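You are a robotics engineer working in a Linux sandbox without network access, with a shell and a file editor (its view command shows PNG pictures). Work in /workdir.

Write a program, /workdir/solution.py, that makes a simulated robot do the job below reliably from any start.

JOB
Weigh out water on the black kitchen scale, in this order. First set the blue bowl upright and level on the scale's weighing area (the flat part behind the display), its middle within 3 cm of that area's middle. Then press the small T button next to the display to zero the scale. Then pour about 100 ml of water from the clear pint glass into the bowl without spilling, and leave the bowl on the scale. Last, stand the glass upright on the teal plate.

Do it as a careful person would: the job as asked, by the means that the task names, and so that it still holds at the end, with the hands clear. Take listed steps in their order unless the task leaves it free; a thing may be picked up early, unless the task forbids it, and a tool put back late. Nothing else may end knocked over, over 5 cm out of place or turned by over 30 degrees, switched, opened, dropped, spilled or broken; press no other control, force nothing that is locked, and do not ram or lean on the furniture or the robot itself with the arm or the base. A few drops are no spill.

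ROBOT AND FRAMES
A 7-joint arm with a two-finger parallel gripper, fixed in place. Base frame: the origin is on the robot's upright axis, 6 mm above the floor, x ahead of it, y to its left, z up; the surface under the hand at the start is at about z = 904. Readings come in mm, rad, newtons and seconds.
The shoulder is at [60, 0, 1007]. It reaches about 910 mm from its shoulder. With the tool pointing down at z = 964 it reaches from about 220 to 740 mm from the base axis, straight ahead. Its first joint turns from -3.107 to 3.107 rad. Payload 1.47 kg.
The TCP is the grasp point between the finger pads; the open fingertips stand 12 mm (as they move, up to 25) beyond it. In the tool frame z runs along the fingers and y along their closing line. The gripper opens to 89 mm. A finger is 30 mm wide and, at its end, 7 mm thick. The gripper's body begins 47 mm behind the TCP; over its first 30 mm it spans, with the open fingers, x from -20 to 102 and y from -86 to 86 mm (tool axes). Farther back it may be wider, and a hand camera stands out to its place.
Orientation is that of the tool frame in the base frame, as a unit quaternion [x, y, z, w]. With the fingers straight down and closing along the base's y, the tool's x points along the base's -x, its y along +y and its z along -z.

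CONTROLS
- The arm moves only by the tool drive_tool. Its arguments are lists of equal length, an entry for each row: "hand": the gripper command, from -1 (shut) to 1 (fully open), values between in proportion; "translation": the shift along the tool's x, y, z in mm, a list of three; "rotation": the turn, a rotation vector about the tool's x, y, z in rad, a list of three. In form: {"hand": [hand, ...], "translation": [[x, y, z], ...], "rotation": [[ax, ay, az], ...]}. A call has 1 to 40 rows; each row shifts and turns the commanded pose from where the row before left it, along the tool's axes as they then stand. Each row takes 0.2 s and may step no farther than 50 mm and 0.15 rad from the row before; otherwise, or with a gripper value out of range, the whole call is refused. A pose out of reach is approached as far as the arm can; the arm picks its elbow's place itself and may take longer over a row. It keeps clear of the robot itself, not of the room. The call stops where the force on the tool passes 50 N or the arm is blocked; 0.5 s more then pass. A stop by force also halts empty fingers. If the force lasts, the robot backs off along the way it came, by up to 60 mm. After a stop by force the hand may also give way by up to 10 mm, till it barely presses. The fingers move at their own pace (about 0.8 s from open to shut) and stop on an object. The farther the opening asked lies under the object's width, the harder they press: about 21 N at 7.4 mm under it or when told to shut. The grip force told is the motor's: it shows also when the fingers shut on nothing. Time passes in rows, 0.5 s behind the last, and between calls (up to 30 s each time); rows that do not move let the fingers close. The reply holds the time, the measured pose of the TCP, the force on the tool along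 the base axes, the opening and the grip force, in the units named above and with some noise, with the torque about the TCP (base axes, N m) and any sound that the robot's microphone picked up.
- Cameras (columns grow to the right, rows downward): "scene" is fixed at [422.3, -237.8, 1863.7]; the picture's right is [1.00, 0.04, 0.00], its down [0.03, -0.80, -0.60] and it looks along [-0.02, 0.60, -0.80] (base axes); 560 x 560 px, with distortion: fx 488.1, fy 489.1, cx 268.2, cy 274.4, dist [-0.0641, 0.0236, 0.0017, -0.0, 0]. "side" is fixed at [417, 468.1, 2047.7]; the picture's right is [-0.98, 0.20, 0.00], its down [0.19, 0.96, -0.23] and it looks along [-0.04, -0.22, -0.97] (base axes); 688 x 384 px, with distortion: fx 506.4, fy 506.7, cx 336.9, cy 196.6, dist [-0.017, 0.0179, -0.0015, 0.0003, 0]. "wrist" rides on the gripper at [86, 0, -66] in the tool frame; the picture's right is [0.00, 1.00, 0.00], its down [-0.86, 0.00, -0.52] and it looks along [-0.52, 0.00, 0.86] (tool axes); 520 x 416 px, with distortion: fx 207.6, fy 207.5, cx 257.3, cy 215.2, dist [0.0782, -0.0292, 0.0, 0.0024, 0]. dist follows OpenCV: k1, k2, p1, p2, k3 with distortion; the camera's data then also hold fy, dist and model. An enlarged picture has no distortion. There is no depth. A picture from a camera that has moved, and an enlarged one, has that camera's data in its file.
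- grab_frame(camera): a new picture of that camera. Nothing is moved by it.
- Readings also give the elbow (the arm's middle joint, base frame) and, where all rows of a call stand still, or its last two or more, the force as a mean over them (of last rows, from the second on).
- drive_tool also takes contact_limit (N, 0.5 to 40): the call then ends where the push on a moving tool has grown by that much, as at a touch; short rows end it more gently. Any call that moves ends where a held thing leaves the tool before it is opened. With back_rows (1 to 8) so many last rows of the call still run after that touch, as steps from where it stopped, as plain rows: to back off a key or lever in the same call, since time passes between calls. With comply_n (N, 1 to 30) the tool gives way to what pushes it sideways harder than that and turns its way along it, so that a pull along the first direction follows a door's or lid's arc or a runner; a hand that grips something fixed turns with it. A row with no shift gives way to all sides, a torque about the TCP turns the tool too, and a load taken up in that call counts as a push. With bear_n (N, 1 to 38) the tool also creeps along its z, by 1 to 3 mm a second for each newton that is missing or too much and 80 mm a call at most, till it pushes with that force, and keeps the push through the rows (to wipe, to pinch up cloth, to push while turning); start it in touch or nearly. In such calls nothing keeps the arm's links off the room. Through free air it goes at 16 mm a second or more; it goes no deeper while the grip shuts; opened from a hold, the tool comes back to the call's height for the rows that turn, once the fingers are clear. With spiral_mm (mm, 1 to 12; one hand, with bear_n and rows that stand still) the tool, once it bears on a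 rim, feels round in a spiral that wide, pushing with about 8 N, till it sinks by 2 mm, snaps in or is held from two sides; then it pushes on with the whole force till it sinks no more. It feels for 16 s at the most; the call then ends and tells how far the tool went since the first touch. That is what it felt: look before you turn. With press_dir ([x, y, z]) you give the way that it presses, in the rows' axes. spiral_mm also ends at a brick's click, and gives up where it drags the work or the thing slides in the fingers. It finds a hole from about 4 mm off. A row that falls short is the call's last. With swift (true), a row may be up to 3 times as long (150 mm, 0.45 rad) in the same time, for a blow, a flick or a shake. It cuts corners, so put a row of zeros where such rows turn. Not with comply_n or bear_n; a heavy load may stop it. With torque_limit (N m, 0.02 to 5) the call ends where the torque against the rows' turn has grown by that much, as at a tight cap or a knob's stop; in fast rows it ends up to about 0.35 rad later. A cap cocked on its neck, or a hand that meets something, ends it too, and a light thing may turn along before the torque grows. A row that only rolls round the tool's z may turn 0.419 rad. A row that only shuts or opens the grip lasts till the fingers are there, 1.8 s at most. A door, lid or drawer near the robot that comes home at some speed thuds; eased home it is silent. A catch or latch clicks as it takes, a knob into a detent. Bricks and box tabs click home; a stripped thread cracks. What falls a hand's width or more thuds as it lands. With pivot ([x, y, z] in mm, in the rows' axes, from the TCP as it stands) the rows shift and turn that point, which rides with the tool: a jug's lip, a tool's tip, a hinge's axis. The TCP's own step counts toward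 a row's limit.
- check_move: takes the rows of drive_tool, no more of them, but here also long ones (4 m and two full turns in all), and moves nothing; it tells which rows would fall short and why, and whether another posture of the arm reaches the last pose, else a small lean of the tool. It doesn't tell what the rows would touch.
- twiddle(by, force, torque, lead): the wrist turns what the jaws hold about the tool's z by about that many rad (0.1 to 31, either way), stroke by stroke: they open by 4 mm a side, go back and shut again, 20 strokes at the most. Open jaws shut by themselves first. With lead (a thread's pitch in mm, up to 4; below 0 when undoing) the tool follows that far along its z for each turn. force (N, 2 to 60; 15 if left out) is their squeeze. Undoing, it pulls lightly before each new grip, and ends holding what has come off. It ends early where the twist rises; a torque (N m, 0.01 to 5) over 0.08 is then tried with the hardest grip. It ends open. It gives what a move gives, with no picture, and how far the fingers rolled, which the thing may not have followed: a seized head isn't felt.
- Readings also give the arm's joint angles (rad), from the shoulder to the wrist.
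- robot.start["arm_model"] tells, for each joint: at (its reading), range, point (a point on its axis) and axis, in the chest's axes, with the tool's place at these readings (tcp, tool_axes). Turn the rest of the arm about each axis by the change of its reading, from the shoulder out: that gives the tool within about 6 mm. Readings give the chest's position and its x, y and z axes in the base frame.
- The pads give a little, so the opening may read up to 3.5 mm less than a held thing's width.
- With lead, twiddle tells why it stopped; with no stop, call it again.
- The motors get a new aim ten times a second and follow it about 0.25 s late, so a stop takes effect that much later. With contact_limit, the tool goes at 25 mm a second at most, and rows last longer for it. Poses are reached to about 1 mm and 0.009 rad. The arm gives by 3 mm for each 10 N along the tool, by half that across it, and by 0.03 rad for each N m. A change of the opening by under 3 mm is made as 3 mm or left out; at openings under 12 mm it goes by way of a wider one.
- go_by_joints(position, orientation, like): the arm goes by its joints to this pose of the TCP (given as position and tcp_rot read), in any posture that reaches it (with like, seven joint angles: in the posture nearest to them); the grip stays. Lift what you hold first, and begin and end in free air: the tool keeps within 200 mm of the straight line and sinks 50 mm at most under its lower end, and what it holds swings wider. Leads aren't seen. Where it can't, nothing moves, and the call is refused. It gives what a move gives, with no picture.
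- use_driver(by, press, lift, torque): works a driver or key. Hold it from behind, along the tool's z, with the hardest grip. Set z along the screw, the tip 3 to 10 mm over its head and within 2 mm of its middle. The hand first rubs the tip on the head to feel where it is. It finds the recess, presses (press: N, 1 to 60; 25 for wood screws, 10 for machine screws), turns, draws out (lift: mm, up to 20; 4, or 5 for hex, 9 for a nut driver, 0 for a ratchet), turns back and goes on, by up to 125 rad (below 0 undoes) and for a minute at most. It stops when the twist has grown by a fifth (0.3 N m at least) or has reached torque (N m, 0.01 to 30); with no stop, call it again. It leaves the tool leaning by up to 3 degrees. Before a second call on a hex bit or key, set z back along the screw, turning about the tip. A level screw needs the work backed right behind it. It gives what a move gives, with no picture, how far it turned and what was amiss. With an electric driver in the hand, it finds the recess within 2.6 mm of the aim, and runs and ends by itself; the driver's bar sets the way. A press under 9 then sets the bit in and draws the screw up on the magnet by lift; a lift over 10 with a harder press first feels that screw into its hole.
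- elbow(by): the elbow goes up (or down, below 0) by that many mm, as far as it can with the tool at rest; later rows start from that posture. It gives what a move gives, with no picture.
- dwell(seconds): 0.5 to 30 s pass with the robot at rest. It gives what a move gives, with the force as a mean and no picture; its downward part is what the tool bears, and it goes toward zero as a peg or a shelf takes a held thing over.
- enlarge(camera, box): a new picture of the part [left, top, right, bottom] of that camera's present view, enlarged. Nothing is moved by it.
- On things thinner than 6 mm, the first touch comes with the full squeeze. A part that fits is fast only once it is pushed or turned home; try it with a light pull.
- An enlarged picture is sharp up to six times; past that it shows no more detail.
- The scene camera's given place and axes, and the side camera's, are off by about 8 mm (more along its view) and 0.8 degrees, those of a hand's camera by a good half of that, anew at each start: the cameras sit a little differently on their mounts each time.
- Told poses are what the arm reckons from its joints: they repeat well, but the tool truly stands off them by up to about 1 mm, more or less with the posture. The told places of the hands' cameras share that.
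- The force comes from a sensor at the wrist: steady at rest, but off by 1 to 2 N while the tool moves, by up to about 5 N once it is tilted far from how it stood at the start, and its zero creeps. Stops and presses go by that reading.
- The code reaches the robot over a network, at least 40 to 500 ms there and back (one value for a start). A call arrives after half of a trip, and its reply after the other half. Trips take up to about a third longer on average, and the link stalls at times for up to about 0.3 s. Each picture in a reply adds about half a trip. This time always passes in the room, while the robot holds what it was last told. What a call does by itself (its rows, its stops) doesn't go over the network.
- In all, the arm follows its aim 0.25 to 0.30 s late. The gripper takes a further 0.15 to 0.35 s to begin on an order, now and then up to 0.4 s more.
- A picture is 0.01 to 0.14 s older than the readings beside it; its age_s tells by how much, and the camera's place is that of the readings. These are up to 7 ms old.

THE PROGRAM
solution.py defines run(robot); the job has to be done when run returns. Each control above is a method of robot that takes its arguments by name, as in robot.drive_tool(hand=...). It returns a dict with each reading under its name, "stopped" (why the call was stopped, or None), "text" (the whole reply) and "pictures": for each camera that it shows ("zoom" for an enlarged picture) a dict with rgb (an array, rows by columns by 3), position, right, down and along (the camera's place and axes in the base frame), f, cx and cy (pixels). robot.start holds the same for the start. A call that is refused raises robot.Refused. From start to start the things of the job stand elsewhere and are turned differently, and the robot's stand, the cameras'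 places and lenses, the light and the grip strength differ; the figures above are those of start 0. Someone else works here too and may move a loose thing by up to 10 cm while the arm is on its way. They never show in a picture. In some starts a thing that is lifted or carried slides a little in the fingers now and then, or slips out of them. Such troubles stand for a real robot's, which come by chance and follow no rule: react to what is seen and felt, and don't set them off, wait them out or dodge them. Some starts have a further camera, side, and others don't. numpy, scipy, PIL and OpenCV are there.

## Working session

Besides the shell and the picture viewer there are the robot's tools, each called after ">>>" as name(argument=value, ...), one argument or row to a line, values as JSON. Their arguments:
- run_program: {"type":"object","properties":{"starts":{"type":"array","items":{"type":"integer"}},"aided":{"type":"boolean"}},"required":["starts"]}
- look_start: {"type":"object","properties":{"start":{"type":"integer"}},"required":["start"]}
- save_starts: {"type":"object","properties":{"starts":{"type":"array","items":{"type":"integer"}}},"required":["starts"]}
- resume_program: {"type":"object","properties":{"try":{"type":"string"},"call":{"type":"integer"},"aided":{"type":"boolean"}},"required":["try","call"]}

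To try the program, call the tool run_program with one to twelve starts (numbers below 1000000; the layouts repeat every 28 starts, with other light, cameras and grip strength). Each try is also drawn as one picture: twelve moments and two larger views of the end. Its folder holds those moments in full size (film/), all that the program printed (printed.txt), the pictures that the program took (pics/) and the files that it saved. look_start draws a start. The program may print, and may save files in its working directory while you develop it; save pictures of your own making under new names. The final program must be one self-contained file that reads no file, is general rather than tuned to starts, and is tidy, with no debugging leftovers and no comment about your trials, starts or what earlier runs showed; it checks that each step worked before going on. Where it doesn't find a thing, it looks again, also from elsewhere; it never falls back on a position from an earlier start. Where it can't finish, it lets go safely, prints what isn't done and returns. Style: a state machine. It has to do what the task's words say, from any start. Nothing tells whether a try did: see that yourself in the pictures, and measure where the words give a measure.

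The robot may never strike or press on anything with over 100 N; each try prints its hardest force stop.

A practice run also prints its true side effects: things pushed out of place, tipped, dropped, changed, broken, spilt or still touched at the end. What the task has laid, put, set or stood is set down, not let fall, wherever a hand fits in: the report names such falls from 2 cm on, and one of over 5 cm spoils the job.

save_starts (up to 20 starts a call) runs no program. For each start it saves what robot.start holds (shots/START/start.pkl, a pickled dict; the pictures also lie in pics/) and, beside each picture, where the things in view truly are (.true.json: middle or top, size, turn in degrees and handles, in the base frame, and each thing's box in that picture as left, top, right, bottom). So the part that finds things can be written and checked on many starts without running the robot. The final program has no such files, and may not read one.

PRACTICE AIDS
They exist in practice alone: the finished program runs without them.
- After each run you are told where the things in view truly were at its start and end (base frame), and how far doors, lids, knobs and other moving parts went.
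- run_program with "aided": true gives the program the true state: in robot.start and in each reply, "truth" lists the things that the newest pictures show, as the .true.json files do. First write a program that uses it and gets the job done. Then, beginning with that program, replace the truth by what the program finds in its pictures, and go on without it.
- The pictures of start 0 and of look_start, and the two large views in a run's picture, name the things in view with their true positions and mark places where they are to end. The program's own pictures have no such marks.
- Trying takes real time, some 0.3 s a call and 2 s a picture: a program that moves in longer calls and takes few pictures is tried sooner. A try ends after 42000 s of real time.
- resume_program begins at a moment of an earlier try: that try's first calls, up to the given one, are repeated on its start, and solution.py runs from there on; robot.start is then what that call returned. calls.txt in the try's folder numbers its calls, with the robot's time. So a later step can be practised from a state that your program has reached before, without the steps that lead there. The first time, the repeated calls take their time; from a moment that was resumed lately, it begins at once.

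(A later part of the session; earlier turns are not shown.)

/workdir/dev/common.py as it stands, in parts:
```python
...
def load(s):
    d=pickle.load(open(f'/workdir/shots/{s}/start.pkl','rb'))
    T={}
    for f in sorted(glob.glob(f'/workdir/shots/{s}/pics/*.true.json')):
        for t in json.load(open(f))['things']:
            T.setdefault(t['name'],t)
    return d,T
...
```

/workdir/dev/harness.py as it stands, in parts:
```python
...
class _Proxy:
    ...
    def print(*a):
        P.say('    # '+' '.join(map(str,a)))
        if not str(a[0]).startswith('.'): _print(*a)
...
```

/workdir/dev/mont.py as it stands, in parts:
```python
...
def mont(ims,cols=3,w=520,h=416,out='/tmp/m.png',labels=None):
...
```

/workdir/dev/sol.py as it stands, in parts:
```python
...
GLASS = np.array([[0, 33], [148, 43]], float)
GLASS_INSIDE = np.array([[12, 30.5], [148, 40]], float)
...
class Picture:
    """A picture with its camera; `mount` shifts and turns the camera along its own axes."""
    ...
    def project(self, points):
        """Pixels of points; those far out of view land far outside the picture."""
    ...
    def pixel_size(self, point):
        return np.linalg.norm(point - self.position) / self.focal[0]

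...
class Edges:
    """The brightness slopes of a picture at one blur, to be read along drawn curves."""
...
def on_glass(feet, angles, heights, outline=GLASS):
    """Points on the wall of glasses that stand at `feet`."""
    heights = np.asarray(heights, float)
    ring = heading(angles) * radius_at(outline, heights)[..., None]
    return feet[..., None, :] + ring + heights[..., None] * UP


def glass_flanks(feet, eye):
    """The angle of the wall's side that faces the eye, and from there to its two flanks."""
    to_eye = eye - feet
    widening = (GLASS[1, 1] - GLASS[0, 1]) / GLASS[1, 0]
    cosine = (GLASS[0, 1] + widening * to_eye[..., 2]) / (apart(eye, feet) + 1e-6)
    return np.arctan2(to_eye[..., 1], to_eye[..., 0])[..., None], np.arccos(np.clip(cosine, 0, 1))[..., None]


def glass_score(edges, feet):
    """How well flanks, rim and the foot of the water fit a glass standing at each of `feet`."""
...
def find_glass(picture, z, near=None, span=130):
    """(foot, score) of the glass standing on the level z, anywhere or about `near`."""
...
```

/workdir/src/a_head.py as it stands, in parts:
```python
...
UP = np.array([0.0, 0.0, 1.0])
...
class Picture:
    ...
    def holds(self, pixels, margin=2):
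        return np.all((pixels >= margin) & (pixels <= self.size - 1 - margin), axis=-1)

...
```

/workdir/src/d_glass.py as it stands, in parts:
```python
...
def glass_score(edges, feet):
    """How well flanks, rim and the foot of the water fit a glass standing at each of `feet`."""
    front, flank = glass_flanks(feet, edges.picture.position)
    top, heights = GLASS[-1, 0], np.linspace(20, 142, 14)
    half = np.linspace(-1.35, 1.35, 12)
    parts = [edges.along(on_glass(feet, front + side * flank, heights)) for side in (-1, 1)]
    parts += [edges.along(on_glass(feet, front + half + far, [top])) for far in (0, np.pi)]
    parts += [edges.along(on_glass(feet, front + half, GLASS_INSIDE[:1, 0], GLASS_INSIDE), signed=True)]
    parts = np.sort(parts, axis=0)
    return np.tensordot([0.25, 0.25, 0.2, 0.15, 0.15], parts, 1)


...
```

```bash
cd /workdir && cat dev/harness.py dev/job_truth.py dev/mk.sh dev/build.sh dev/common.py dev/mont.py dev/t_glass.py; ls dev; cut -c1-260 runs/010_start5/log.txt
```

```text
# ================= development harness
import pickle as _pk, sys as _sys, time as _time
class _Proxy:
    def __init__(s,r):
        s._r=r; s.start=r.start; s.Refused=r.Refused; s.log=[]; s.T={}; s.t0=_time.time(); s.last={}
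        s.out=open('log.txt','w'); s._add('start',{},r.start,'')
    def _add(s,name,kw,d,where):
        for t in d.get('truth') or []: s.T[t['name']]=t
        rec={k:v for k,v in d.items() if k not in('pictures','truth')}
        rec['pictures']={c:{**p,'rgb':cv2.imencode('.png',np.ascontiguousarray(p['rgb']))[1]} for c,p in d.get('pictures',{}).items()}
        s.log.append(dict(name=name,kw=kw,d=rec,where=where,T=dict(s.T),fresh=[t['name'] for t in d.get('truth') or []],mounts=dict(s.job.eyes.mounts) if 'job' in s.__dict__ else {}))
        line='%3d %4.0fs %-12s %-30s'%(len(s.log)-1,_time.time()-s.t0,name+':'+kw.get('camera',''),where)
        if 'position' in d: line+=' t=%.1f p=%s w=%s/%s F=%s q=%s'%(d['time_s'],np.round(d['position']).astype(int).tolist(),d['gripper_width'],d['grasp_force'],d.get('mean force',d['wrist_force']),np.round(d['joint angles'],1).tolist())
        if d.get('heard'): line+=' HEARD %s'%d['heard']
        if d.get('stopped'): line+=' STOP '+d['stopped'][:110]
        for n,t in s.T.items():
            if 'centre' in t and 'button' not in n:
                v=(*t['centre'],t.get('tilt',0))
                if n in s.last and np.abs(np.subtract(v,s.last[n])).max()>1.5: line+=' [%s %s tilt %s]'%(n.split()[-1],[int(x) for x in t['centre']],t.get('tilt'))
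                if n not in s.last or np.abs(np.subtract(v,s.last[n])).max()>1.5: s.last[n]=v
        s.say(line)
    def say(s,line): s.out.write(line+'\n'); s.out.flush()
    def __getattr__(s,name):
        def call(**kw):
            f=_sys._getframe(1); w=[]
            while f:
                if isinstance(f.f_locals.get('self'),Job) and f.f_code.co_name!='run': w.append(f.f_code.co_name)
                f=f.f_back
            if 'HOOK' in globals(): HOOK(s,name,kw,w[::-1])
            try: d=getattr(s._r,name)(**kw)
            except s.Refused as e: s.say('REFUSED %s %s'%(name,e)); raise
            s._add(name,kw,d,'>'.join(w[::-1])); return d
        return call
_NAMES={'bowl':'prep bowl','glass':'pint glass','plate':'side plate'}
_print=print
def run(robot):
    global print
    P=_Proxy(robot)
    def print(*a):
        P.say('    # '+' '.join(map(str,a)))
        if not str(a[0]).startswith('.'): _print(*a)
    job=P.job=(DevJob if 'DevJob' in globals() else Job)(P)
    try: job.run()
    finally:
        _pk.dump(P.log,open('log.pkl','wb')); _print('real %.0f s'%(_time.time()-P.t0))
class DevJob(Job):
    def spot(self,name,picture,z=None):
        old=self.feet.get(name); seen=Job.spot(self,name,picture,z); t=self.robot.T[_NAMES[name]]
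        true=np.array([*t['centre'][:2],t['foot_top_z'][0]])
        print('.spot',name,seen,seen and np.round(self.feet[name]-true,1)); self.feet[name]=true; return True
    def calibrate(self):
        n=Job.calibrate(self); t=self.robot.T['kitchen scale pan']
        print('calib',np.round(self.scale.pan-t['top'],1),round(self.scale.yaw/DEG-t['yaw'],1),list(self.eyes.mounts)); return n
cd /workdir; sh dev/build.sh; cat dev/sol.py dev/harness.py "$@" > solution.py; python3 -c "import ast;ast.parse(open('solution.py').read())"
cd /workdir; cat src/[a-z]_*.py > dev/sol.py
import pickle, json, glob, os, numpy as np, cv2
def load(s):
    d=pickle.load(open(f'/workdir/shots/{s}/start.pkl','rb'))
    T={}
    for f in sorted(glob.glob(f'/workdir/shots/{s}/pics/*.true.json')):
        for t in json.load(open(f))['things']:
            T.setdefault(t['name'],t)
    return d,T
def starts():
    return sorted(int(x) for x in os.listdir('/workdir/shots') if os.path.exists(f'/workdir/shots/{x}/start.pkl'))
import sys,cv2,numpy as np
def mont(ims,cols=3,w=520,h=416,out='/tmp/m.png',labels=None):
    T=[]
    for i,im in enumerate(ims):
        s=min(w/im.shape[1],h/im.shape[0]); r=cv2.resize(im,None,fx=s,fy=s,interpolation=cv2.INTER_AREA if s<1 else cv2.INTER_CUBIC)
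        if r.ndim==2: r=np.dstack([r]*3)
        t=np.zeros((h,w,3),np.uint8); t[:r.shape[0],:r.shape[1]]=r[:h,:w]
        if labels: cv2.putText(t,str(labels[i]),(3,14),0,0.45,(0,255,255),1)
        T.append(t)
    while len(T)%cols: T.append(np.zeros((h,w,3),np.uint8))
    cv2.imwrite(out,np.vstack([np.hstack(T[i:i+cols]) for i in range(0,len(T),cols)]))
if __name__=='__main__':
    cols,w,h=map(int,sys.argv[1:4]); F=sys.argv[4:]
    mont([cv2.imread(f) for f in F],cols,w,h,labels=[f.split('/')[-1] for f in F])
from common import *
from sol import *
import time,sys
for s in starts():
    d,T=load(s); out='%3d'%s
    g=np.array(T['pint glass']['centre'])
    for cam in ('scene','side','wrist'):
        if cam not in d['pictures']: continue
        P=Picture(d['pictures'][cam]); t=time.time()
        p,sc=find_glass(P,908.)
        dt=time.time()-t
        D=dict(d['pictures'][cam]); m=np.zeros(P.grey.shape,np.uint8)
        pts=P.project(on_glass(g-UP*74,np.arange(20.),np.tile([0,148],10)))
        if P.holds(pts,-100).all():
            cv2.fillConvexPoly(m,cv2.convexHull(pts.astype(np.int32)),255); m=cv2.dilate(m,np.ones((25,25)))
        D['rgb']=cv2.inpaint(P.rgb,m,3,cv2.INPAINT_TELEA)
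        p2,s2=find_glass(Picture(D),908.)
        out+=' | %4.0f %.2f (%.2f)'%(apart(p,g),sc,s2)
    print(out,'%.2f'%dt)
build.sh
common.py
harness.py
job_truth.py
last.sh
mk.sh
mont.py
sol.py
t4.sh
t_disp.py
t_glass.py
t_glyph.py
t_start.py
x1.py
x2.py
x3.py
x4.py
xbase.py
  0    0s start:                                      t=0.0 p=[311, 76, 1292] w=88.9/0.1 F=[0.0, 0.0, 0.0] q=[1.5, -0.6, -0.6, 1.4, -0.4, 2.2, -2.3]
    # .spot bowl True [-24.   -7.6  -8. ]
    # .spot glass True [-25.5 -18.   -8. ]
    # .spot plate True [-17.4 -16.4  -8. ]
    # .spot bowl True [ 11.  -10.3  -8. ]
    # .spot glass True [  8.5 -12.   -8. ]
    # .spot plate True [  7.  -15.2  -8. ]
    # .spot bowl True [ 2.7 -4.5 -8. ]
    # .spot glass False False
    # .spot plate True [ 10.3 -19.2  -8. ]
  1   10s go_by_joints: calibrate>calibrate>face>travel_over t=5.0 p=[532, -153, 1158] w=88.9/0.0 F=[0.1, -0.1, -0.2] q=[-0.3, -0.3, -0.0, 1.9, 0.0, 1.0, -0.0]
  2   12s grab_frame:wrist calibrate>calibrate           
  3   14s enlarge:wrist calibrate>calibrate           
  4   15s enlarge:scene calibrate>calibrate           
  5   17s enlarge:side calibrate>calibrate           
  6   21s go_by_joints: calibrate>calibrate>face>travel_over t=9.4 p=[604, -68, 1157] w=88.9/0.1 F=[0.3, 0.1, 0.1] q=[0.0, 0.2, 0.0, 1.3, -0.4, 1.5, -1.0]
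  7   24s grab_frame:wrist calibrate>calibrate           
  8   26s enlarge:wrist calibrate>calibrate           
  9   30s go_by_joints: calibrate>calibrate>face>travel_over t=12.2 p=[581, -165, 1173] w=88.9/0.0 F=[-0.1, -0.1, 0.1] q=[-0.3, 0.2, -0.1, 1.3, 0.0, 1.5, -1.7]
 10   32s grab_frame:wrist calibrate>calibrate           
 11   33s enlarge:wrist calibrate>calibrate           
 12   37s go_by_joints: calibrate>calibrate>face>travel_over t=15.1 p=[546, -248, 1159] w=88.9/0.0 F=[0.3, 0.1, 0.4] q=[-0.6, 0.2, -0.0, 1.3, 0.4, 1.5, -2.5]
 13   39s grab_frame:wrist calibrate>calibrate           
 14   41s enlarge:wrist calibrate>calibrate           
    # calib [ 1.4 -0.4 -0.3] 360.5 ['wrist', 'scene', 'side']
 15   46s go_by_joints: pick_bowl>face>travel_over     t=19.0 p=[715, -14, 1166] w=88.9/0.2 F=[-0.2, -0.2, -0.2] q=[-0.0, 0.3, 0.0, 1.2, -0.0, 1.2, -1.6]
 16   48s grab_frame:wrist pick_bowl                     
    # .spot bowl True [ 0.5  0.6 -0.3]
 17   53s drive_tool:  pick_bowl                      t=22.1 p=[699, -11, 1064] w=36.1/0.0 F=[0.1, 0.1, 0.3] q=[-0.0, 0.3, 0.0, 1.5, -0.0, 1.0, -1.6]
 18   55s grab_frame:wrist pick_bowl                     
    # .spot bowl True [-0.8  0.7 -0.3]
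 19   64s drive_tool:  pick_bowl                      t=27.6 p=[732, -13, 969] w=36.1/0.0 F=[0.2, -0.3, 0.7] q=[-0.0, 0.4, 0.0, 1.6, -0.0, 0.8, -1.6]
 20   70s drive_tool:  pick_bowl                      t=29.9 p=[733, -13, 968] w=7.3/27.9 F=[0.57, -0.63, 0.33] q=[-0.0, 0.4, 0.0, 1.6, -0.0, 0.8, -1.6] [bowl [803, -10, 953] tilt 2]
 21   71s grab_frame:wrist pick_bowl                     
 22   78s drive_tool:  place_bowl                     t=32.6 p=[732, -13, 1007] w=7.3/28.3 F=[0.1, -0.1, -3.5] q=[-0.0, 0.4, 0.0, 1.5, -0.0, 0.9, -1.6] [bowl [803, -10, 992] tilt 2]
 23   79s grab_frame:wrist place_bowl                    
 24   91s drive_tool:  place_bowl                     t=37.1 p=[598, -187, 1006] w=7.3/27.4 F=[0.4, 0.2, -3.5] q=[-0.2, 0.1, -0.1, 2.0, 0.0, 0.8, -1.6] [bowl [665, -207, 991] tilt 3]
 25   93s grab_frame:wrist place_bowl                    
 26  104s drive_tool:  place_bowl                     t=41.1 p=[598, -187, 986] w=7.3/28.2 F=[0.0, 0.1, -1.9] q=[-0.2, 0.1, -0.1, 2.0, 0.0, 0.7, -1.6] STOP stopped in row 14: the force on the tool changed by as much as was asked; the commanded pose now lies on
 27  109s drive_tool:  place_bowl                     t=43.2 p=[598, -187, 986] w=36.1/0.1 F=[0.43, -0.09, -0.07] q=[-0.2, 0.1, -0.1, 2.0, 0.0, 0.7, -1.6] [bowl [668, -206, 970] tilt 0]
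 28  113s drive_tool:  place_bowl                     t=45.6 p=[566, -177, 1080] w=36.1/0.0 F=[0.1, -0.2, -0.2] q=[-0.2, -0.1, -0.1, 1.9, -0.0, 1.0, -1.6]
 29  116s drive_tool:  tare>face>travel_over>rise     t=47.5 p=[566, -176, 1166] w=36.1/0.1 F=[0.3, -0.2, -0.2] q=[-0.2, -0.1, -0.1, 1.7, -0.0, 1.2, -1.6]
 30  119s go_by_joints: tare>face>travel_over          t=48.6 p=[569, -157, 1166] w=36.1/0.1 F=[0.4, -0.4, 0.0] q=[-0.2, 0.0, -0.1, 1.5, 0.0, 1.3, -1.6]
 31  120s grab_frame:wrist tare                          
    # .spot bowl True [-0.6  1.3 -0.3]
    # .spot glass True [ 1.5  6.5 -0.3]
 32  122s grab_frame:wrist tare>reading                  
 33  124s enlarge:wrist tare>reading                  
    # bowl weighs 352
 34  128s go_by_joints: tare>travel_over               t=52.0 p=[488, -155, 1166] w=36.1/0.0 F=[0.4, -0.1, 0.4] q=[-0.3, -0.4, -0.0, 2.0, -0.0, 1.1, -1.6]
 35  131s drive_tool:  tare                           t=54.0 p=[488, -155, 1166] w=0.0/22.3 F=[0.54, 0.0, 0.4] q=[-0.3, -0.4, -0.0, 2.0, -0.0, 1.1, -1.6]
 36  135s drive_tool:  tare                           t=55.6 p=[489, -154, 1097] w=0.0/22.4 F=[0.1, -0.2, 0.3] q=[-0.3, -0.4, -0.0, 2.2, -0.0, 0.9, -1.6]
 37  137s grab_frame:wrist tare                          
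 38  143s drive_tool:  tare                           t=58.8 p=[541, -173, 971] w=0.0/22.2 F=[0.4, -0.1, 0.2] q=[-0.3, -0.1, -0.0, 2.3, -0.0, 0.5, -1.6]
 39  152s drive_tool:  tare                           t=62.8 p=[545, -175, 959] w=0.0/23.0 F=[-0.4, 0.2, 3.2] q=[-0.3, -0.1, -0.0, 2.3, 0.0, 0.5, -1.6] HEARD click STOP stopped in row 14: the force on the tool changed by as much as was asked; the commanded pos
 40  160s drive_tool:  tare                           t=65.6 p=[488, -154, 1096] w=0.0/22.5 F=[0.3, -0.2, 0.3] q=[-0.3, -0.4, -0.0, 2.2, -0.0, 0.9, -1.6]
 41  164s drive_tool:  tare>face>travel_over>rise     t=67.2 p=[489, -154, 1165] w=0.0/22.9 F=[0.2, -0.1, -0.1] q=[-0.3, -0.4, -0.0, 2.0, -0.0, 1.1, -1.6]
 42  167s go_by_joints: tare>face>travel_over          t=69.0 p=[570, -157, 1165] w=0.0/22.6 F=[0.1, 0.0, 0.4] q=[-0.3, 0.0, -0.0, 1.5, -0.0, 1.3, -1.6]
 43  169s grab_frame:wrist tare>reading                  
 44  171s enlarge:wrist tare>reading                  
    # tared 0
 45  175s drive_tool:  tare                           t=72.4 p=[569, -157, 1165] w=88.9/0.0 F=[0.3, -0.07, 0.21] q=[-0.3, 0.0, -0.0, 1.5, -0.0, 1.3, -1.6]
 46  179s go_by_joints: pick_glass>face>travel_over    t=74.6 p=[302, -453, 1170] w=88.9/0.0 F=[0.3, -0.1, 0.1] q=[-1.2, -0.2, -0.1, 1.9, 0.6, 1.0, -2.6]
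 47  181s grab_frame:wrist pick_glass                    
    # .spot glass True [ 2.  -2.5 -0.3]
 48  186s go_by_joints: pick_glass>travel_over         t=77.3 p=[334, -507, 1166] w=88.9/0.0 F=[0.5, 0.5, -0.1] q=[-1.5, 0.1, -0.0, 1.9, 1.6, 1.5, -2.1]
 49  187s grab_frame:wrist pick_glass                    
    # .spot glass True [ 3.5 -4.  -0.3]
 50  192s drive_tool:  pick_glass                     t=80.1 p=[335, -508, 985] w=88.9/0.0 F=[0.3, 0.2, 0.2] q=[-1.4, 0.4, -0.1, 2.0, 1.7, 1.5, -2.4]
 51  194s grab_frame:wrist pick_glass                    
 52  196s enlarge:wrist pick_glass                    
    # .spot glass True [ 4.  -3.5 -0.3]
 53  200s dwell:       pick_glass                     t=83.0 p=[335, -508, 986] w=88.9/0.1 F=[0.29, 0.44, 0.26] q=[-1.4, 0.4, -0.1, 2.0, 1.7, 1.5, -2.4]
 54  204s drive_tool:  pick_glass                     t=85.2 p=[383, -509, 986] w=88.9/0.0 F=[0.4, 0.3, 0.0] q=[-1.4, 0.4, -0.0, 2.0, 1.8, 1.4, -2.4]
 55  206s grab_frame:wrist pick_glass                    
 56  211s drive_tool:  pick_glass                     t=88.5 p=[443, -513, 986] w=88.9/0.0 F=[0.5, 0.3, -0.2] q=[-1.3, 0.5, 0.0, 1.9, 1.8, 1.3, -2.4]
 57  216s drive_tool:  pick_glass                     t=90.5 p=[443, -514, 986] w=72.8/27.6 F=[0.14, -1.05, 1.27] q=[-1.3, 0.5, 0.0, 1.9, 1.8, 1.3, -2.4]
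 58  218s grab_frame:wrist pick_glass                    
 59  224s drive_tool:  pick_glass                     t=92.8 p=[443, -512, 1000] w=72.8/28.1 F=[0.4, 0.6, -5.2] q=[-1.3, 0.4, 0.0, 1.9, 1.8, 1.3, -2.4] [glass [445, -510, 1003] tilt 1]
 60  228s dwell:       pick_glass                     t=94.7 p=[443, -512, 1000] w=72.8/27.6 F=[0.31, 0.57, -5.21] q=[-1.3, 0.4, 0.0, 1.9, 1.8, 1.3, -2.4]
 61  236s drive_tool:  pick_glass                     t=97.3 p=[443, -513, 1101] w=72.8/28.1 F=[0.5, 0.1, -5.5] q=[-1.3, 0.3, 0.0, 1.9, 1.8, 1.3, -2.2] [glass [445, -512, 1105] tilt 1]
 62  238s grab_frame:wrist pick_glass                    
 63  275s drive_tool:  pour                           t=103.3 p=[634, -160, 1103] w=72.8/27.8 F=[0.3, 0.1, -5.2] q=[-0.9, 0.1, 0.3, 2.1, 1.8, 1.2, -2.3] [glass [635, -157, 1106] tilt 0]
 64  278s grab_frame:wrist pour                          
 65  285s drive_tool:  pour                           t=106.7 p=[625, -144, 1073] w=72.8/27.1 F=[0.3, 0.2, -5.0] q=[-0.9, 0.1, 0.3, 2.2, 1.9, 1.2, -1.7] [glass [626, -143, 1075] tilt 34]
 66  287s grab_frame:wrist pour                          
 67  301s dwell:       pour                           t=113.0 p=[625, -144, 1073] w=72.8/27.2 F=[0.32, 0.1, -5.13] q=[-0.9, 0.1, 0.3, 2.2, 1.9, 1.2, -1.7]
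 68  309s drive_tool:  pour                           t=115.8 p=[636, -160, 1101] w=72.8/27.8 F=[0.0, 0.4, -5.6] q=[-0.8, 0.1, 0.2, 2.1, 1.8, 1.2, -2.3] [bowl [669, -209, 970] tilt 0] [glass [636, -158, 1104] tilt 1]
 69  311s grab_frame:scene pour                          
    # .spot plate True [-0.7  3.6 -0.3]
 70  313s grab_frame:side pour                          
    # .spot plate True [-0.7  4.9 -0.3]
 71  329s drive_tool:  place_glass                    t=123.2 p=[649, -628, 1102] w=72.8/27.6 F=[0.5, 0.3, -4.7] q=[-0.9, 0.9, -0.0, 0.9, 1.9, 0.7, -2.0] [glass [649, -627, 1106] tilt 1]
 72  332s grab_frame:wrist place_glass                   
 73  334s grab_frame:scene place_glass                   
    # .spot plate True [-0.6  3.4 -0.3]
 74  336s grab_frame:side place_glass                   
    # .spot plate True [ 1.5  6.7 -0.3]
 75  343s drive_tool:  place_glass                    t=127.4 p=[647, -627, 1012] w=72.8/27.8 F=[0.4, 0.4, -5.1] q=[-1.0, 1.0, 0.1, 1.0, 2.0, 0.7, -2.2] [glass [648, -626, 1017] tilt 1]
 76  352s drive_tool:  place_glass                    t=131.3 p=[647, -627, 992] w=72.8/27.6 F=[0.8, -0.5, -2.9] q=[-1.0, 1.0, 0.1, 1.0, 2.1, 0.7, -2.3] STOP stopped in row 15: the force on the tool changed by as much as was asked; the commanded pose now lies 
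 77  357s drive_tool:  place_glass                    t=133.1 p=[647, -627, 992] w=88.4/0.0 F=[0.48, 0.14, -0.64] q=[-1.0, 1.0, 0.1, 1.0, 2.1, 0.7, -2.3]
 78  362s drive_tool:  place_glass                    t=136.1 p=[551, -598, 992] w=88.4/0.1 F=[0.4, 0.5, -0.2] q=[-1.1, 0.7, 0.1, 1.5, 2.1, 0.9, -2.4]
 79  364s grab_frame:wrist place_glass                   
 80  368s drive_tool:  place_glass>rise               t=138.8 p=[551, -598, 1165] w=88.4/0.1 F=[0.5, 0.4, 0.0] q=[-1.1, 0.5, 0.0, 1.4, 1.9, 0.8, -2.0]
```

```bash
cd /workdir && cut -c1-220 runs/010_start6/log.txt | tail -32; cat > dev/logs.py <<'E'
import pickle,cv2,numpy as np,glob
from sol import *
def loadlog(run):
    return pickle.load(open(f'/workdir/runs/{run}/log.pkl','rb'))
def pic(e,cam=None):
    c=cam or list(e['d']['pictures'])[0]
    p=dict(e['d']['pictures'][c]); p['rgb']=cv2.imdecode(p['rgb'],1)
    return Picture(p,e['mounts'].get(e['kw'].get('camera',c)))
def foot(e,name='pint glass'):
    t=e['T'][name]; return np.array([*t['centre'][:2],t['foot_top_z'][0]],float)
def draw(P,curves,k=1,col=(255,0,0)):
    im=cv2.resize(P.rgb,None,fx=k,fy=k,interpolation=cv2.INTER_CUBIC)
    for c in curves:
        for q in P.project(np.asarray(c).reshape(-1,3)):
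            cv2.circle(im,tuple(np.round(((q+0.5)*k-0.5)*16).astype(int).tolist()),16,col,-1,cv2.LINE_AA,4)
    return im[...,::-1].copy()
def glass_curves(P,f):
    front,flank=glass_flanks(f,P.position); a=np.linspace(0,6.283,40)
    return [on_glass(f,a,[148]),on_glass(f,a,[0]),on_glass(f,a,[12],GLASS_INSIDE)]+[on_glass(f,front+s*flank,np.linspace(0,148,15)) for s in(-1,1)]
E
cd dev; sh build.sh; python3 - <<'E'
from logs import *
from mont import mont
L=loadlog('010_start5')
print(L[51]['T']['pint glass'])
ims=[]
for i in (47,49,51,52):
    P=pic(L[i]); f=foot(L[i]); ims.append(draw(P,glass_curves(P,f),2))
mont(ims,2,900,720)
E
```

```text
 21   86s drive_tool:  pick_bowl                      t=34.5 p=[426, 344, 962] w=35.9/0.1 F=[0.4, 0.3, 0.0] q=[0.5, -0.1, 0.2, 2.3, 0.0, 0.6, -1.6]
 22   93s drive_tool:  pick_bowl                      t=36.7 p=[426, 344, 962] w=8.3/27.7 F=[0.86, 0.54, 0.25] q=[0.5, -0.1, 0.2, 2.3, 0.0, 0.6, -1.6] [bowl [477, 393, 946] tilt 2]
 23   95s grab_frame:wrist pick_bowl                     
 24  102s drive_tool:  place_bowl                     t=39.8 p=[426, 343, 1000] w=8.3/27.9 F=[0.2, 0.2, -3.9] q=[0.5, -0.1, 0.2, 2.2, 0.0, 0.7, -1.6] [bowl [477, 392, 984] tilt 2]
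 25  104s grab_frame:wrist place_bowl                    
 26  119s drive_tool:  place_bowl                     t=45.5 p=[590, 106, 1002] w=7.5/27.5 F=[-0.1, 0.1, -3.4] q=[0.3, -0.0, -0.1, 2.1, -0.0, 0.7, -1.6] [bowl [660, 122, 983] tilt 3]
 27  121s grab_frame:wrist place_bowl                    
 28  131s drive_tool:  place_bowl                     t=49.5 p=[589, 107, 984] w=7.5/27.5 F=[-0.2, -0.1, -2.4] q=[0.3, -0.0, -0.1, 2.1, 0.0, 0.7, -1.6] STOP stopped in row 13: the force on the tool changed by as much as 
 29  137s drive_tool:  place_bowl                     t=51.7 p=[589, 107, 984] w=35.6/0.0 F=[0.07, 0.22, -0.59] q=[0.3, -0.0, -0.1, 2.1, 0.0, 0.7, -1.6] [bowl [660, 121, 963] tilt 0]
 30  142s drive_tool:  place_bowl                     t=54.1 p=[556, 99, 1076] w=35.6/0.1 F=[0.5, 0.0, 0.1] q=[0.3, -0.2, -0.1, 2.0, -0.0, 0.9, -1.6]
 31  146s drive_tool:  tare>face>travel_over>rise     t=56.1 p=[556, 99, 1160] w=35.6/0.0 F=[-0.2, 0.3, -0.4] q=[0.3, -0.2, -0.1, 1.8, -0.0, 1.2, -1.6]
 32  148s go_by_joints: tare>face>travel_over          t=57.5 p=[546, 108, 1161] w=35.6/0.0 F=[-0.2, 0.2, -0.2] q=[0.3, -0.1, -0.0, 1.7, -0.0, 1.3, -1.6]
 33  150s grab_frame:wrist tare                          
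    # .spot bowl True [-0.8  0.9  1.9]
    # .spot glass False False
 34  153s grab_frame:wrist tare>reading                  
 35  155s enlarge:wrist tare>reading                  
    # bowl weighs 352
 36  160s go_by_joints: tare>travel_over               t=61.9 p=[489, 84, 1161] w=35.6/0.1 F=[0.1, 0.1, -0.4] q=[0.3, -0.4, 0.0, 2.0, -0.3, 1.2, -1.1]
 37  163s drive_tool:  tare                           t=63.9 p=[490, 84, 1161] w=0.0/19.7 F=[-0.17, 0.09, -0.19] q=[0.3, -0.4, 0.0, 2.0, -0.3, 1.2, -1.1]
 38  167s drive_tool:  tare                           t=65.7 p=[489, 84, 1094] w=0.0/20.2 F=[0.1, 0.0, -0.3] q=[0.3, -0.4, 0.0, 2.2, -0.3, 1.0, -1.0]
 39  169s grab_frame:wrist tare                          
 40  176s drive_tool:  tare                           t=69.2 p=[541, 63, 967] w=0.0/19.8 F=[-0.2, 0.1, -0.6] q=[0.3, -0.2, -0.1, 2.3, -0.4, 0.7, -1.0]
 41  187s drive_tool:  tare                           t=73.2 p=[546, 62, 954] w=0.0/20.0 F=[-0.4, -0.1, 1.9] q=[0.2, -0.1, -0.1, 2.3, -0.4, 0.6, -0.9] HEARD click STOP stopped in row 14: the force on the tool changed by 
 42  195s drive_tool:  tare                           t=76.2 p=[489, 84, 1093] w=0.0/20.7 F=[0.0, 0.2, -0.4] q=[0.3, -0.4, 0.0, 2.2, -0.3, 1.0, -1.0]
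 43  200s drive_tool:  tare>face>travel_over>rise     t=78.1 p=[490, 84, 1162] w=0.0/20.3 F=[-0.1, -0.1, -0.6] q=[0.3, -0.4, 0.0, 2.0, -0.3, 1.2, -1.1]
 44  203s go_by_joints: tare>face>travel_over          t=79.9 p=[547, 107, 1161] w=0.0/19.7 F=[0.2, -0.2, -0.8] q=[0.2, -0.1, -0.0, 1.7, 0.0, 1.3, -1.6]
 45  205s grab_frame:wrist tare>reading                  
 46  207s enlarge:wrist tare>reading                  
    # tared 0
 47  212s drive_tool:  tare                           t=83.7 p=[546, 108, 1161] w=88.9/0.1 F=[0.14, 0.1, -0.58] q=[0.2, -0.1, -0.0, 1.7, -0.0, 1.3, -1.6]
REFUSED go_by_joints it found no way there; nothing moved
{'name': 'pint glass', 'centre': [444.0, -513.0, 990.0], 'size': [86.0, 82.0, 148.0], 'yaw': 134.0, 'tilt': 0, 'foot_top_z': [916.0, 1064.0]}
```

View /tmp/m.png

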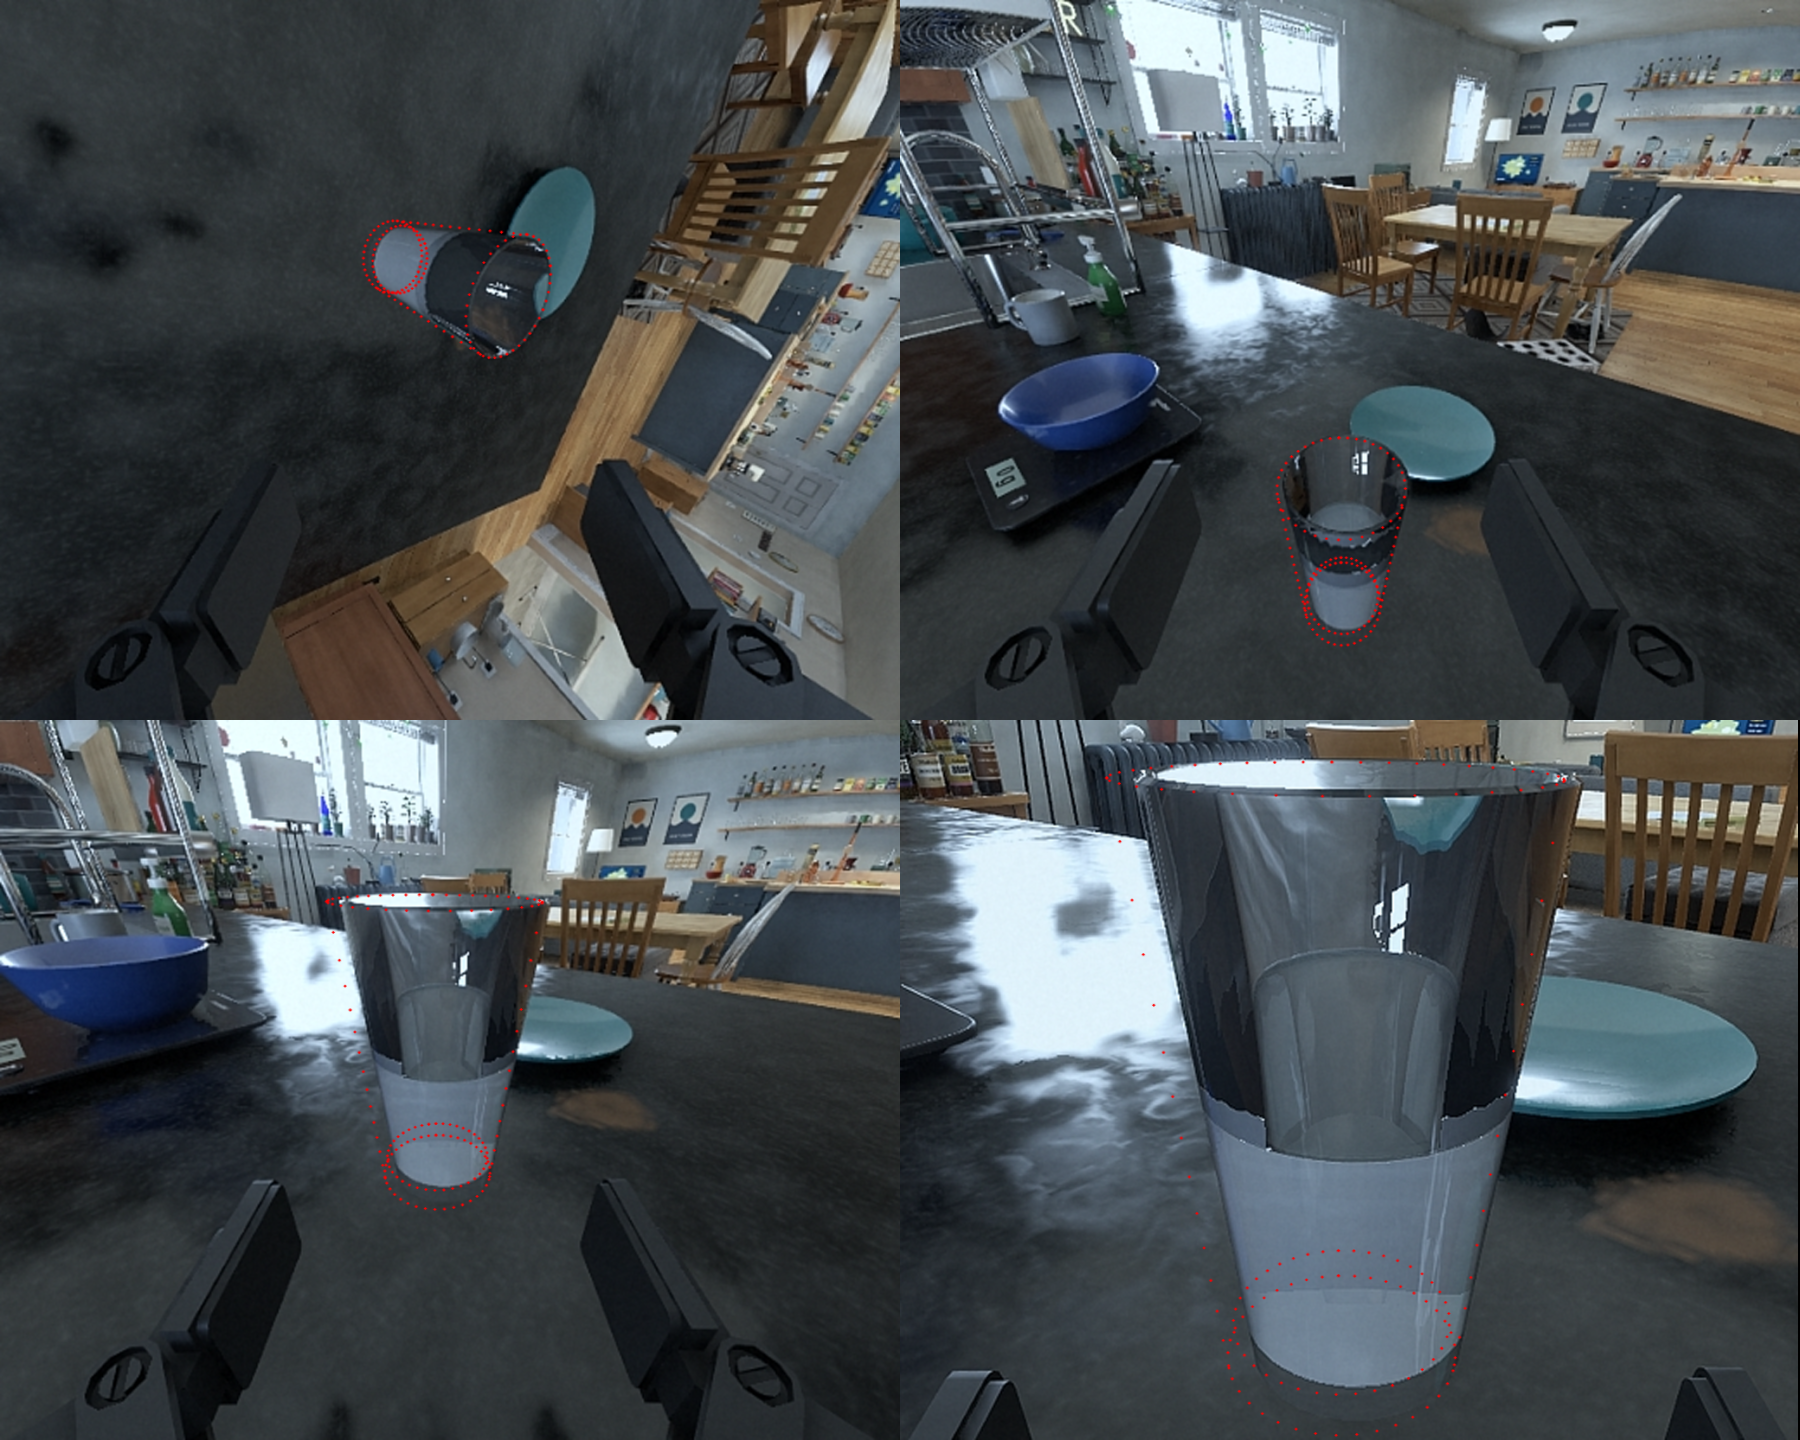

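```bash
cd /workdir/dev; python3 - <<'E'
from logs import *
import sol
from scipy.optimize import differential_evolution
from mont import mont
L=loadlog('010_start5')
Ps=[pic(L[i]) for i in (47,49,51,52,55)]
f0=foot(L[51])
Es=[Edges(P,max(0.8,0.5/P.pixel_size(f0))) for P in Ps]
def setp(x):
    sol.GLASS[:]=[[0,x[2]],[x[4],x[3]]]; sol.GLASS_INSIDE[0]=x[5],x[6]
    return f0+[x[0],x[1],-0.3]
def cost(x):
    f=setp(x); return -sum(glass_score(E,f[None])[0] for E in Es)
r=differential_evolution(cost,[(-5,5),(-5,5),(27,35),(38,45),(144,151),(6,16),(25,33)],seed=1,maxiter=60,popsize=12)
print(r.x.round(1),r.fun)
f=setp(r.x)
mont([draw(P,glass_curves(P,f),2) for P in Ps[1:]],2,900,720)
E
```

```text
[  2.   -3.8  29.3  42.6 148.9  11.9  30.3] -2.9224158157961764
```

View /tmp/m.png

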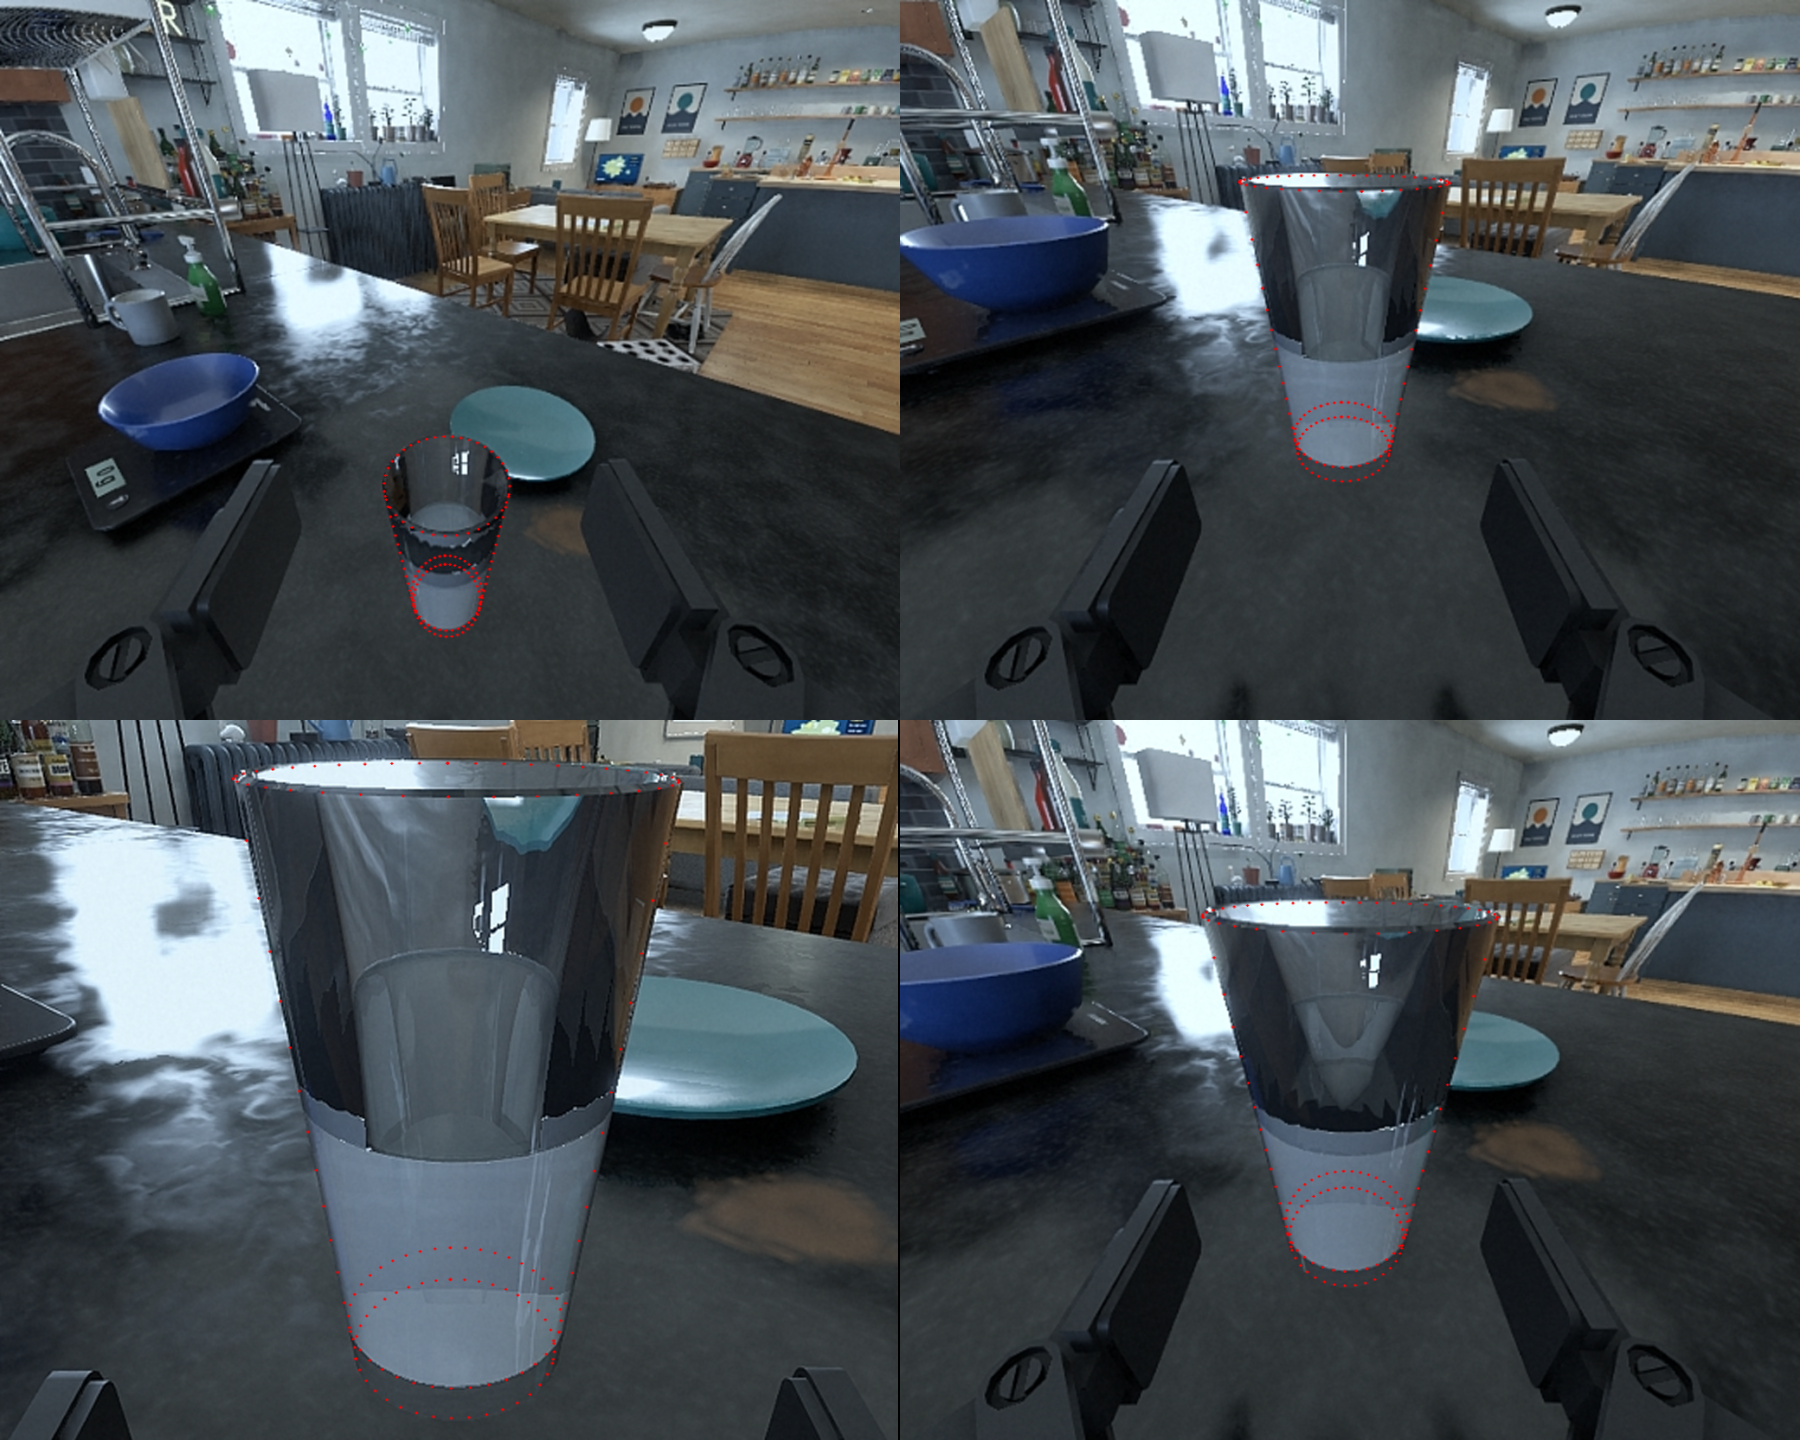

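```bash
cd /workdir; sed -i 's/^GLASS = .*/GLASS = np.array([[0, 29.7], [148.5, 42.7]], float)/; s/^GLASS_INSIDE = .*/GLASS_INSIDE = np.array([[12, 28.5], [148.5, 40.3]], float)/' src/a_head.py
sed -i 's/on_glass(feet, front + half, GLASS_INSIDE\[:1, 0\], GLASS_INSIDE), signed=True/on_glass(feet, front + half, GLASS_INSIDE[:1, 0]), signed=True/' src/d_glass.py; sh dev/build.sh; cd dev; python3 t_glass.py
```

```text
  0 |   10 0.47 (0.33) |   18 0.38 (0.29) |   10 0.52 (0.24) 0.57
  1 |   12 0.40 (0.25) |    6 0.48 (0.40) |   14 0.46 (0.26) 0.39
  2 |   16 0.47 (0.27) |    7 0.50 (0.24) |   10 0.47 (0.25) 0.34
  3 |   25 0.49 (0.30) |  467 0.44 (0.44) |    4 0.44 (0.25) 0.43
  4 |   16 0.51 (0.32) |  516 0.50 (0.50) |   13 0.58 (0.25) 0.38
  5 |   29 0.49 (0.30) |   14 0.46 (0.33) | 1023 0.26 (0.26) 0.41
  6 |   17 0.52 (0.19) |  584 0.51 (0.51) |    8 0.48 (0.28) 0.42
  7 |   14 0.49 (0.33) |    9 0.45 (0.36) |    4 0.57 (0.26) 0.46
  8 |   18 0.54 (0.29) |  540 0.40 (0.40) |    4 0.50 (0.21) 0.37
  9 |    2 0.42 (0.40) |   19 0.47 (0.46) |   22 0.29 (0.21) 0.40
 10 |   14 0.47 (0.31) |    2 0.37 (0.32) |   15 0.56 (0.37) 0.42
 11 |   11 0.53 (0.29) |    5 0.58 (0.33) |    5 0.55 (0.29) 0.41
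 13 |   13 0.50 (0.36) |    6 0.52 (0.51) |  771 0.34 (0.34) 0.36
 14 |  938 0.35 (0.35) |  483 0.44 (0.44) |    0 0.39 (0.25) 0.33
 15 |   23 0.49 (0.32) |   10 0.45 (0.39) |    5 0.39 (0.25) 0.34
 16 |  793 0.39 (0.39) |  615 0.46 (0.46) |   12 0.37 (0.21) 0.31
 17 |   10 0.53 (0.41) |    4 0.34 (0.28) |    3 0.56 (0.23) 0.41
 18 |   11 0.61 (0.29) |    4 0.41 (0.34) |   12 0.51 (0.22) 0.52
 19 |   36 0.55 (0.27) |  671 0.48 (0.48) |    4 0.37 (0.24) 0.34
 20 |   18 0.44 (0.28) |   13 0.39 (0.35) |   10 0.53 (0.26) 0.42
 21 |   13 0.54 (0.28) |    8 0.45 (0.39) |    9 0.35 (0.23) 0.48
 22 |   16 0.44 (0.33) |  793 0.37 (0.37) |    4 0.48 (0.32) 0.35
 23 |   14 0.60 (0.28) |   88 0.49 (0.38) |    4 0.47 (0.24) 0.39
 24 |   15 0.47 (0.34) |  781 0.48 (0.48) |    6 0.41 (0.25) 0.39
 25 |   21 0.55 (0.32) |  383 0.53 (0.53) |    5 0.44 (0.35) 0.34
 26 |   11 0.46 (0.33) |  639 0.57 (0.57) |  644 0.31 (0.31) 0.40
 27 |   17 0.53 (0.39) |  835 0.46 (0.46) |    6 0.40 (0.39) 0.44
 28 |   18 0.59 (0.19) |  121 0.36 (0.34) |    2 0.54 (0.21) 0.35
 29 |   29 0.47 (0.30) |    2 0.43 (0.38) |    4 0.55 (0.25) 0.40
 30 |   12 0.46 (0.27) |  570 0.45 (0.45) |  527 0.22 (0.22) 0.34
 31 |   14 0.51 (0.27) |  423 0.44 (0.44) |    7 0.48 (0.20) 0.41
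 32 |    4 0.49 (0.31) |  719 0.54 (0.54) |  381 0.27 (0.27) 0.37
 33 |   10 0.45 (0.38) |  769 0.48 (0.48) |  479 0.29 (0.29) 0.34
 34 |    4 0.53 (0.29) |  581 0.53 (0.53) |    5 0.59 (0.29) 0.39
 35 |   16 0.46 (0.27) |  420 0.46 (0.46) |    6 0.36 (0.27) 0.40
 36 |   11 0.45 (0.34) |  746 0.50 (0.50) |    8 0.52 (0.24) 0.36
 37 |   18 0.53 (0.34) |  833 0.35 (0.35) |    7 0.53 (0.22) 0.39
 38 |   10 0.45 (0.27) |    8 0.54 (0.29) |  465 0.26 (0.26) 0.38
 39 |   18 0.56 (0.35) |    7 0.43 (0.29) |    4 0.49 (0.27) 0.38
```

```bash
cd /workdir/dev; python3 - <<'E'
from common import *
from logs import *
from mont import mont
ims=[];lab=[]
for s,cam in [(3,'side'),(4,'side'),(6,'side'),(14,'scene'),(16,'scene'),(19,'side'),(23,'side'),(25,'side'),(26,'side'),(28,'side'),(32,'side'),(13,'wrist'),(26,'wrist'),(9,'wrist'),(33,'wrist')]:
    d,T=load(s); P=Picture(d['pictures'][cam]); p,sc=find_glass(P,908.)
    g=np.array(T['pint glass']['centre'])-UP*74
    for f in (p,g):
        c=P.project(f+UP*70); 
        if not P.holds(c): c=np.array([100,100.])
        r=int(110/P.pixel_size(f))
        ims.append(cv2.getRectSubPix(P.rgb,(2*r,2*r),tuple(c))[...,::-1].copy()); lab.append('%d %s %s'%(s,cam,'found' if f is p else 'true'))
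mont(ims,6,250,250,labels=lab)
E
```

```text
(no output)
```

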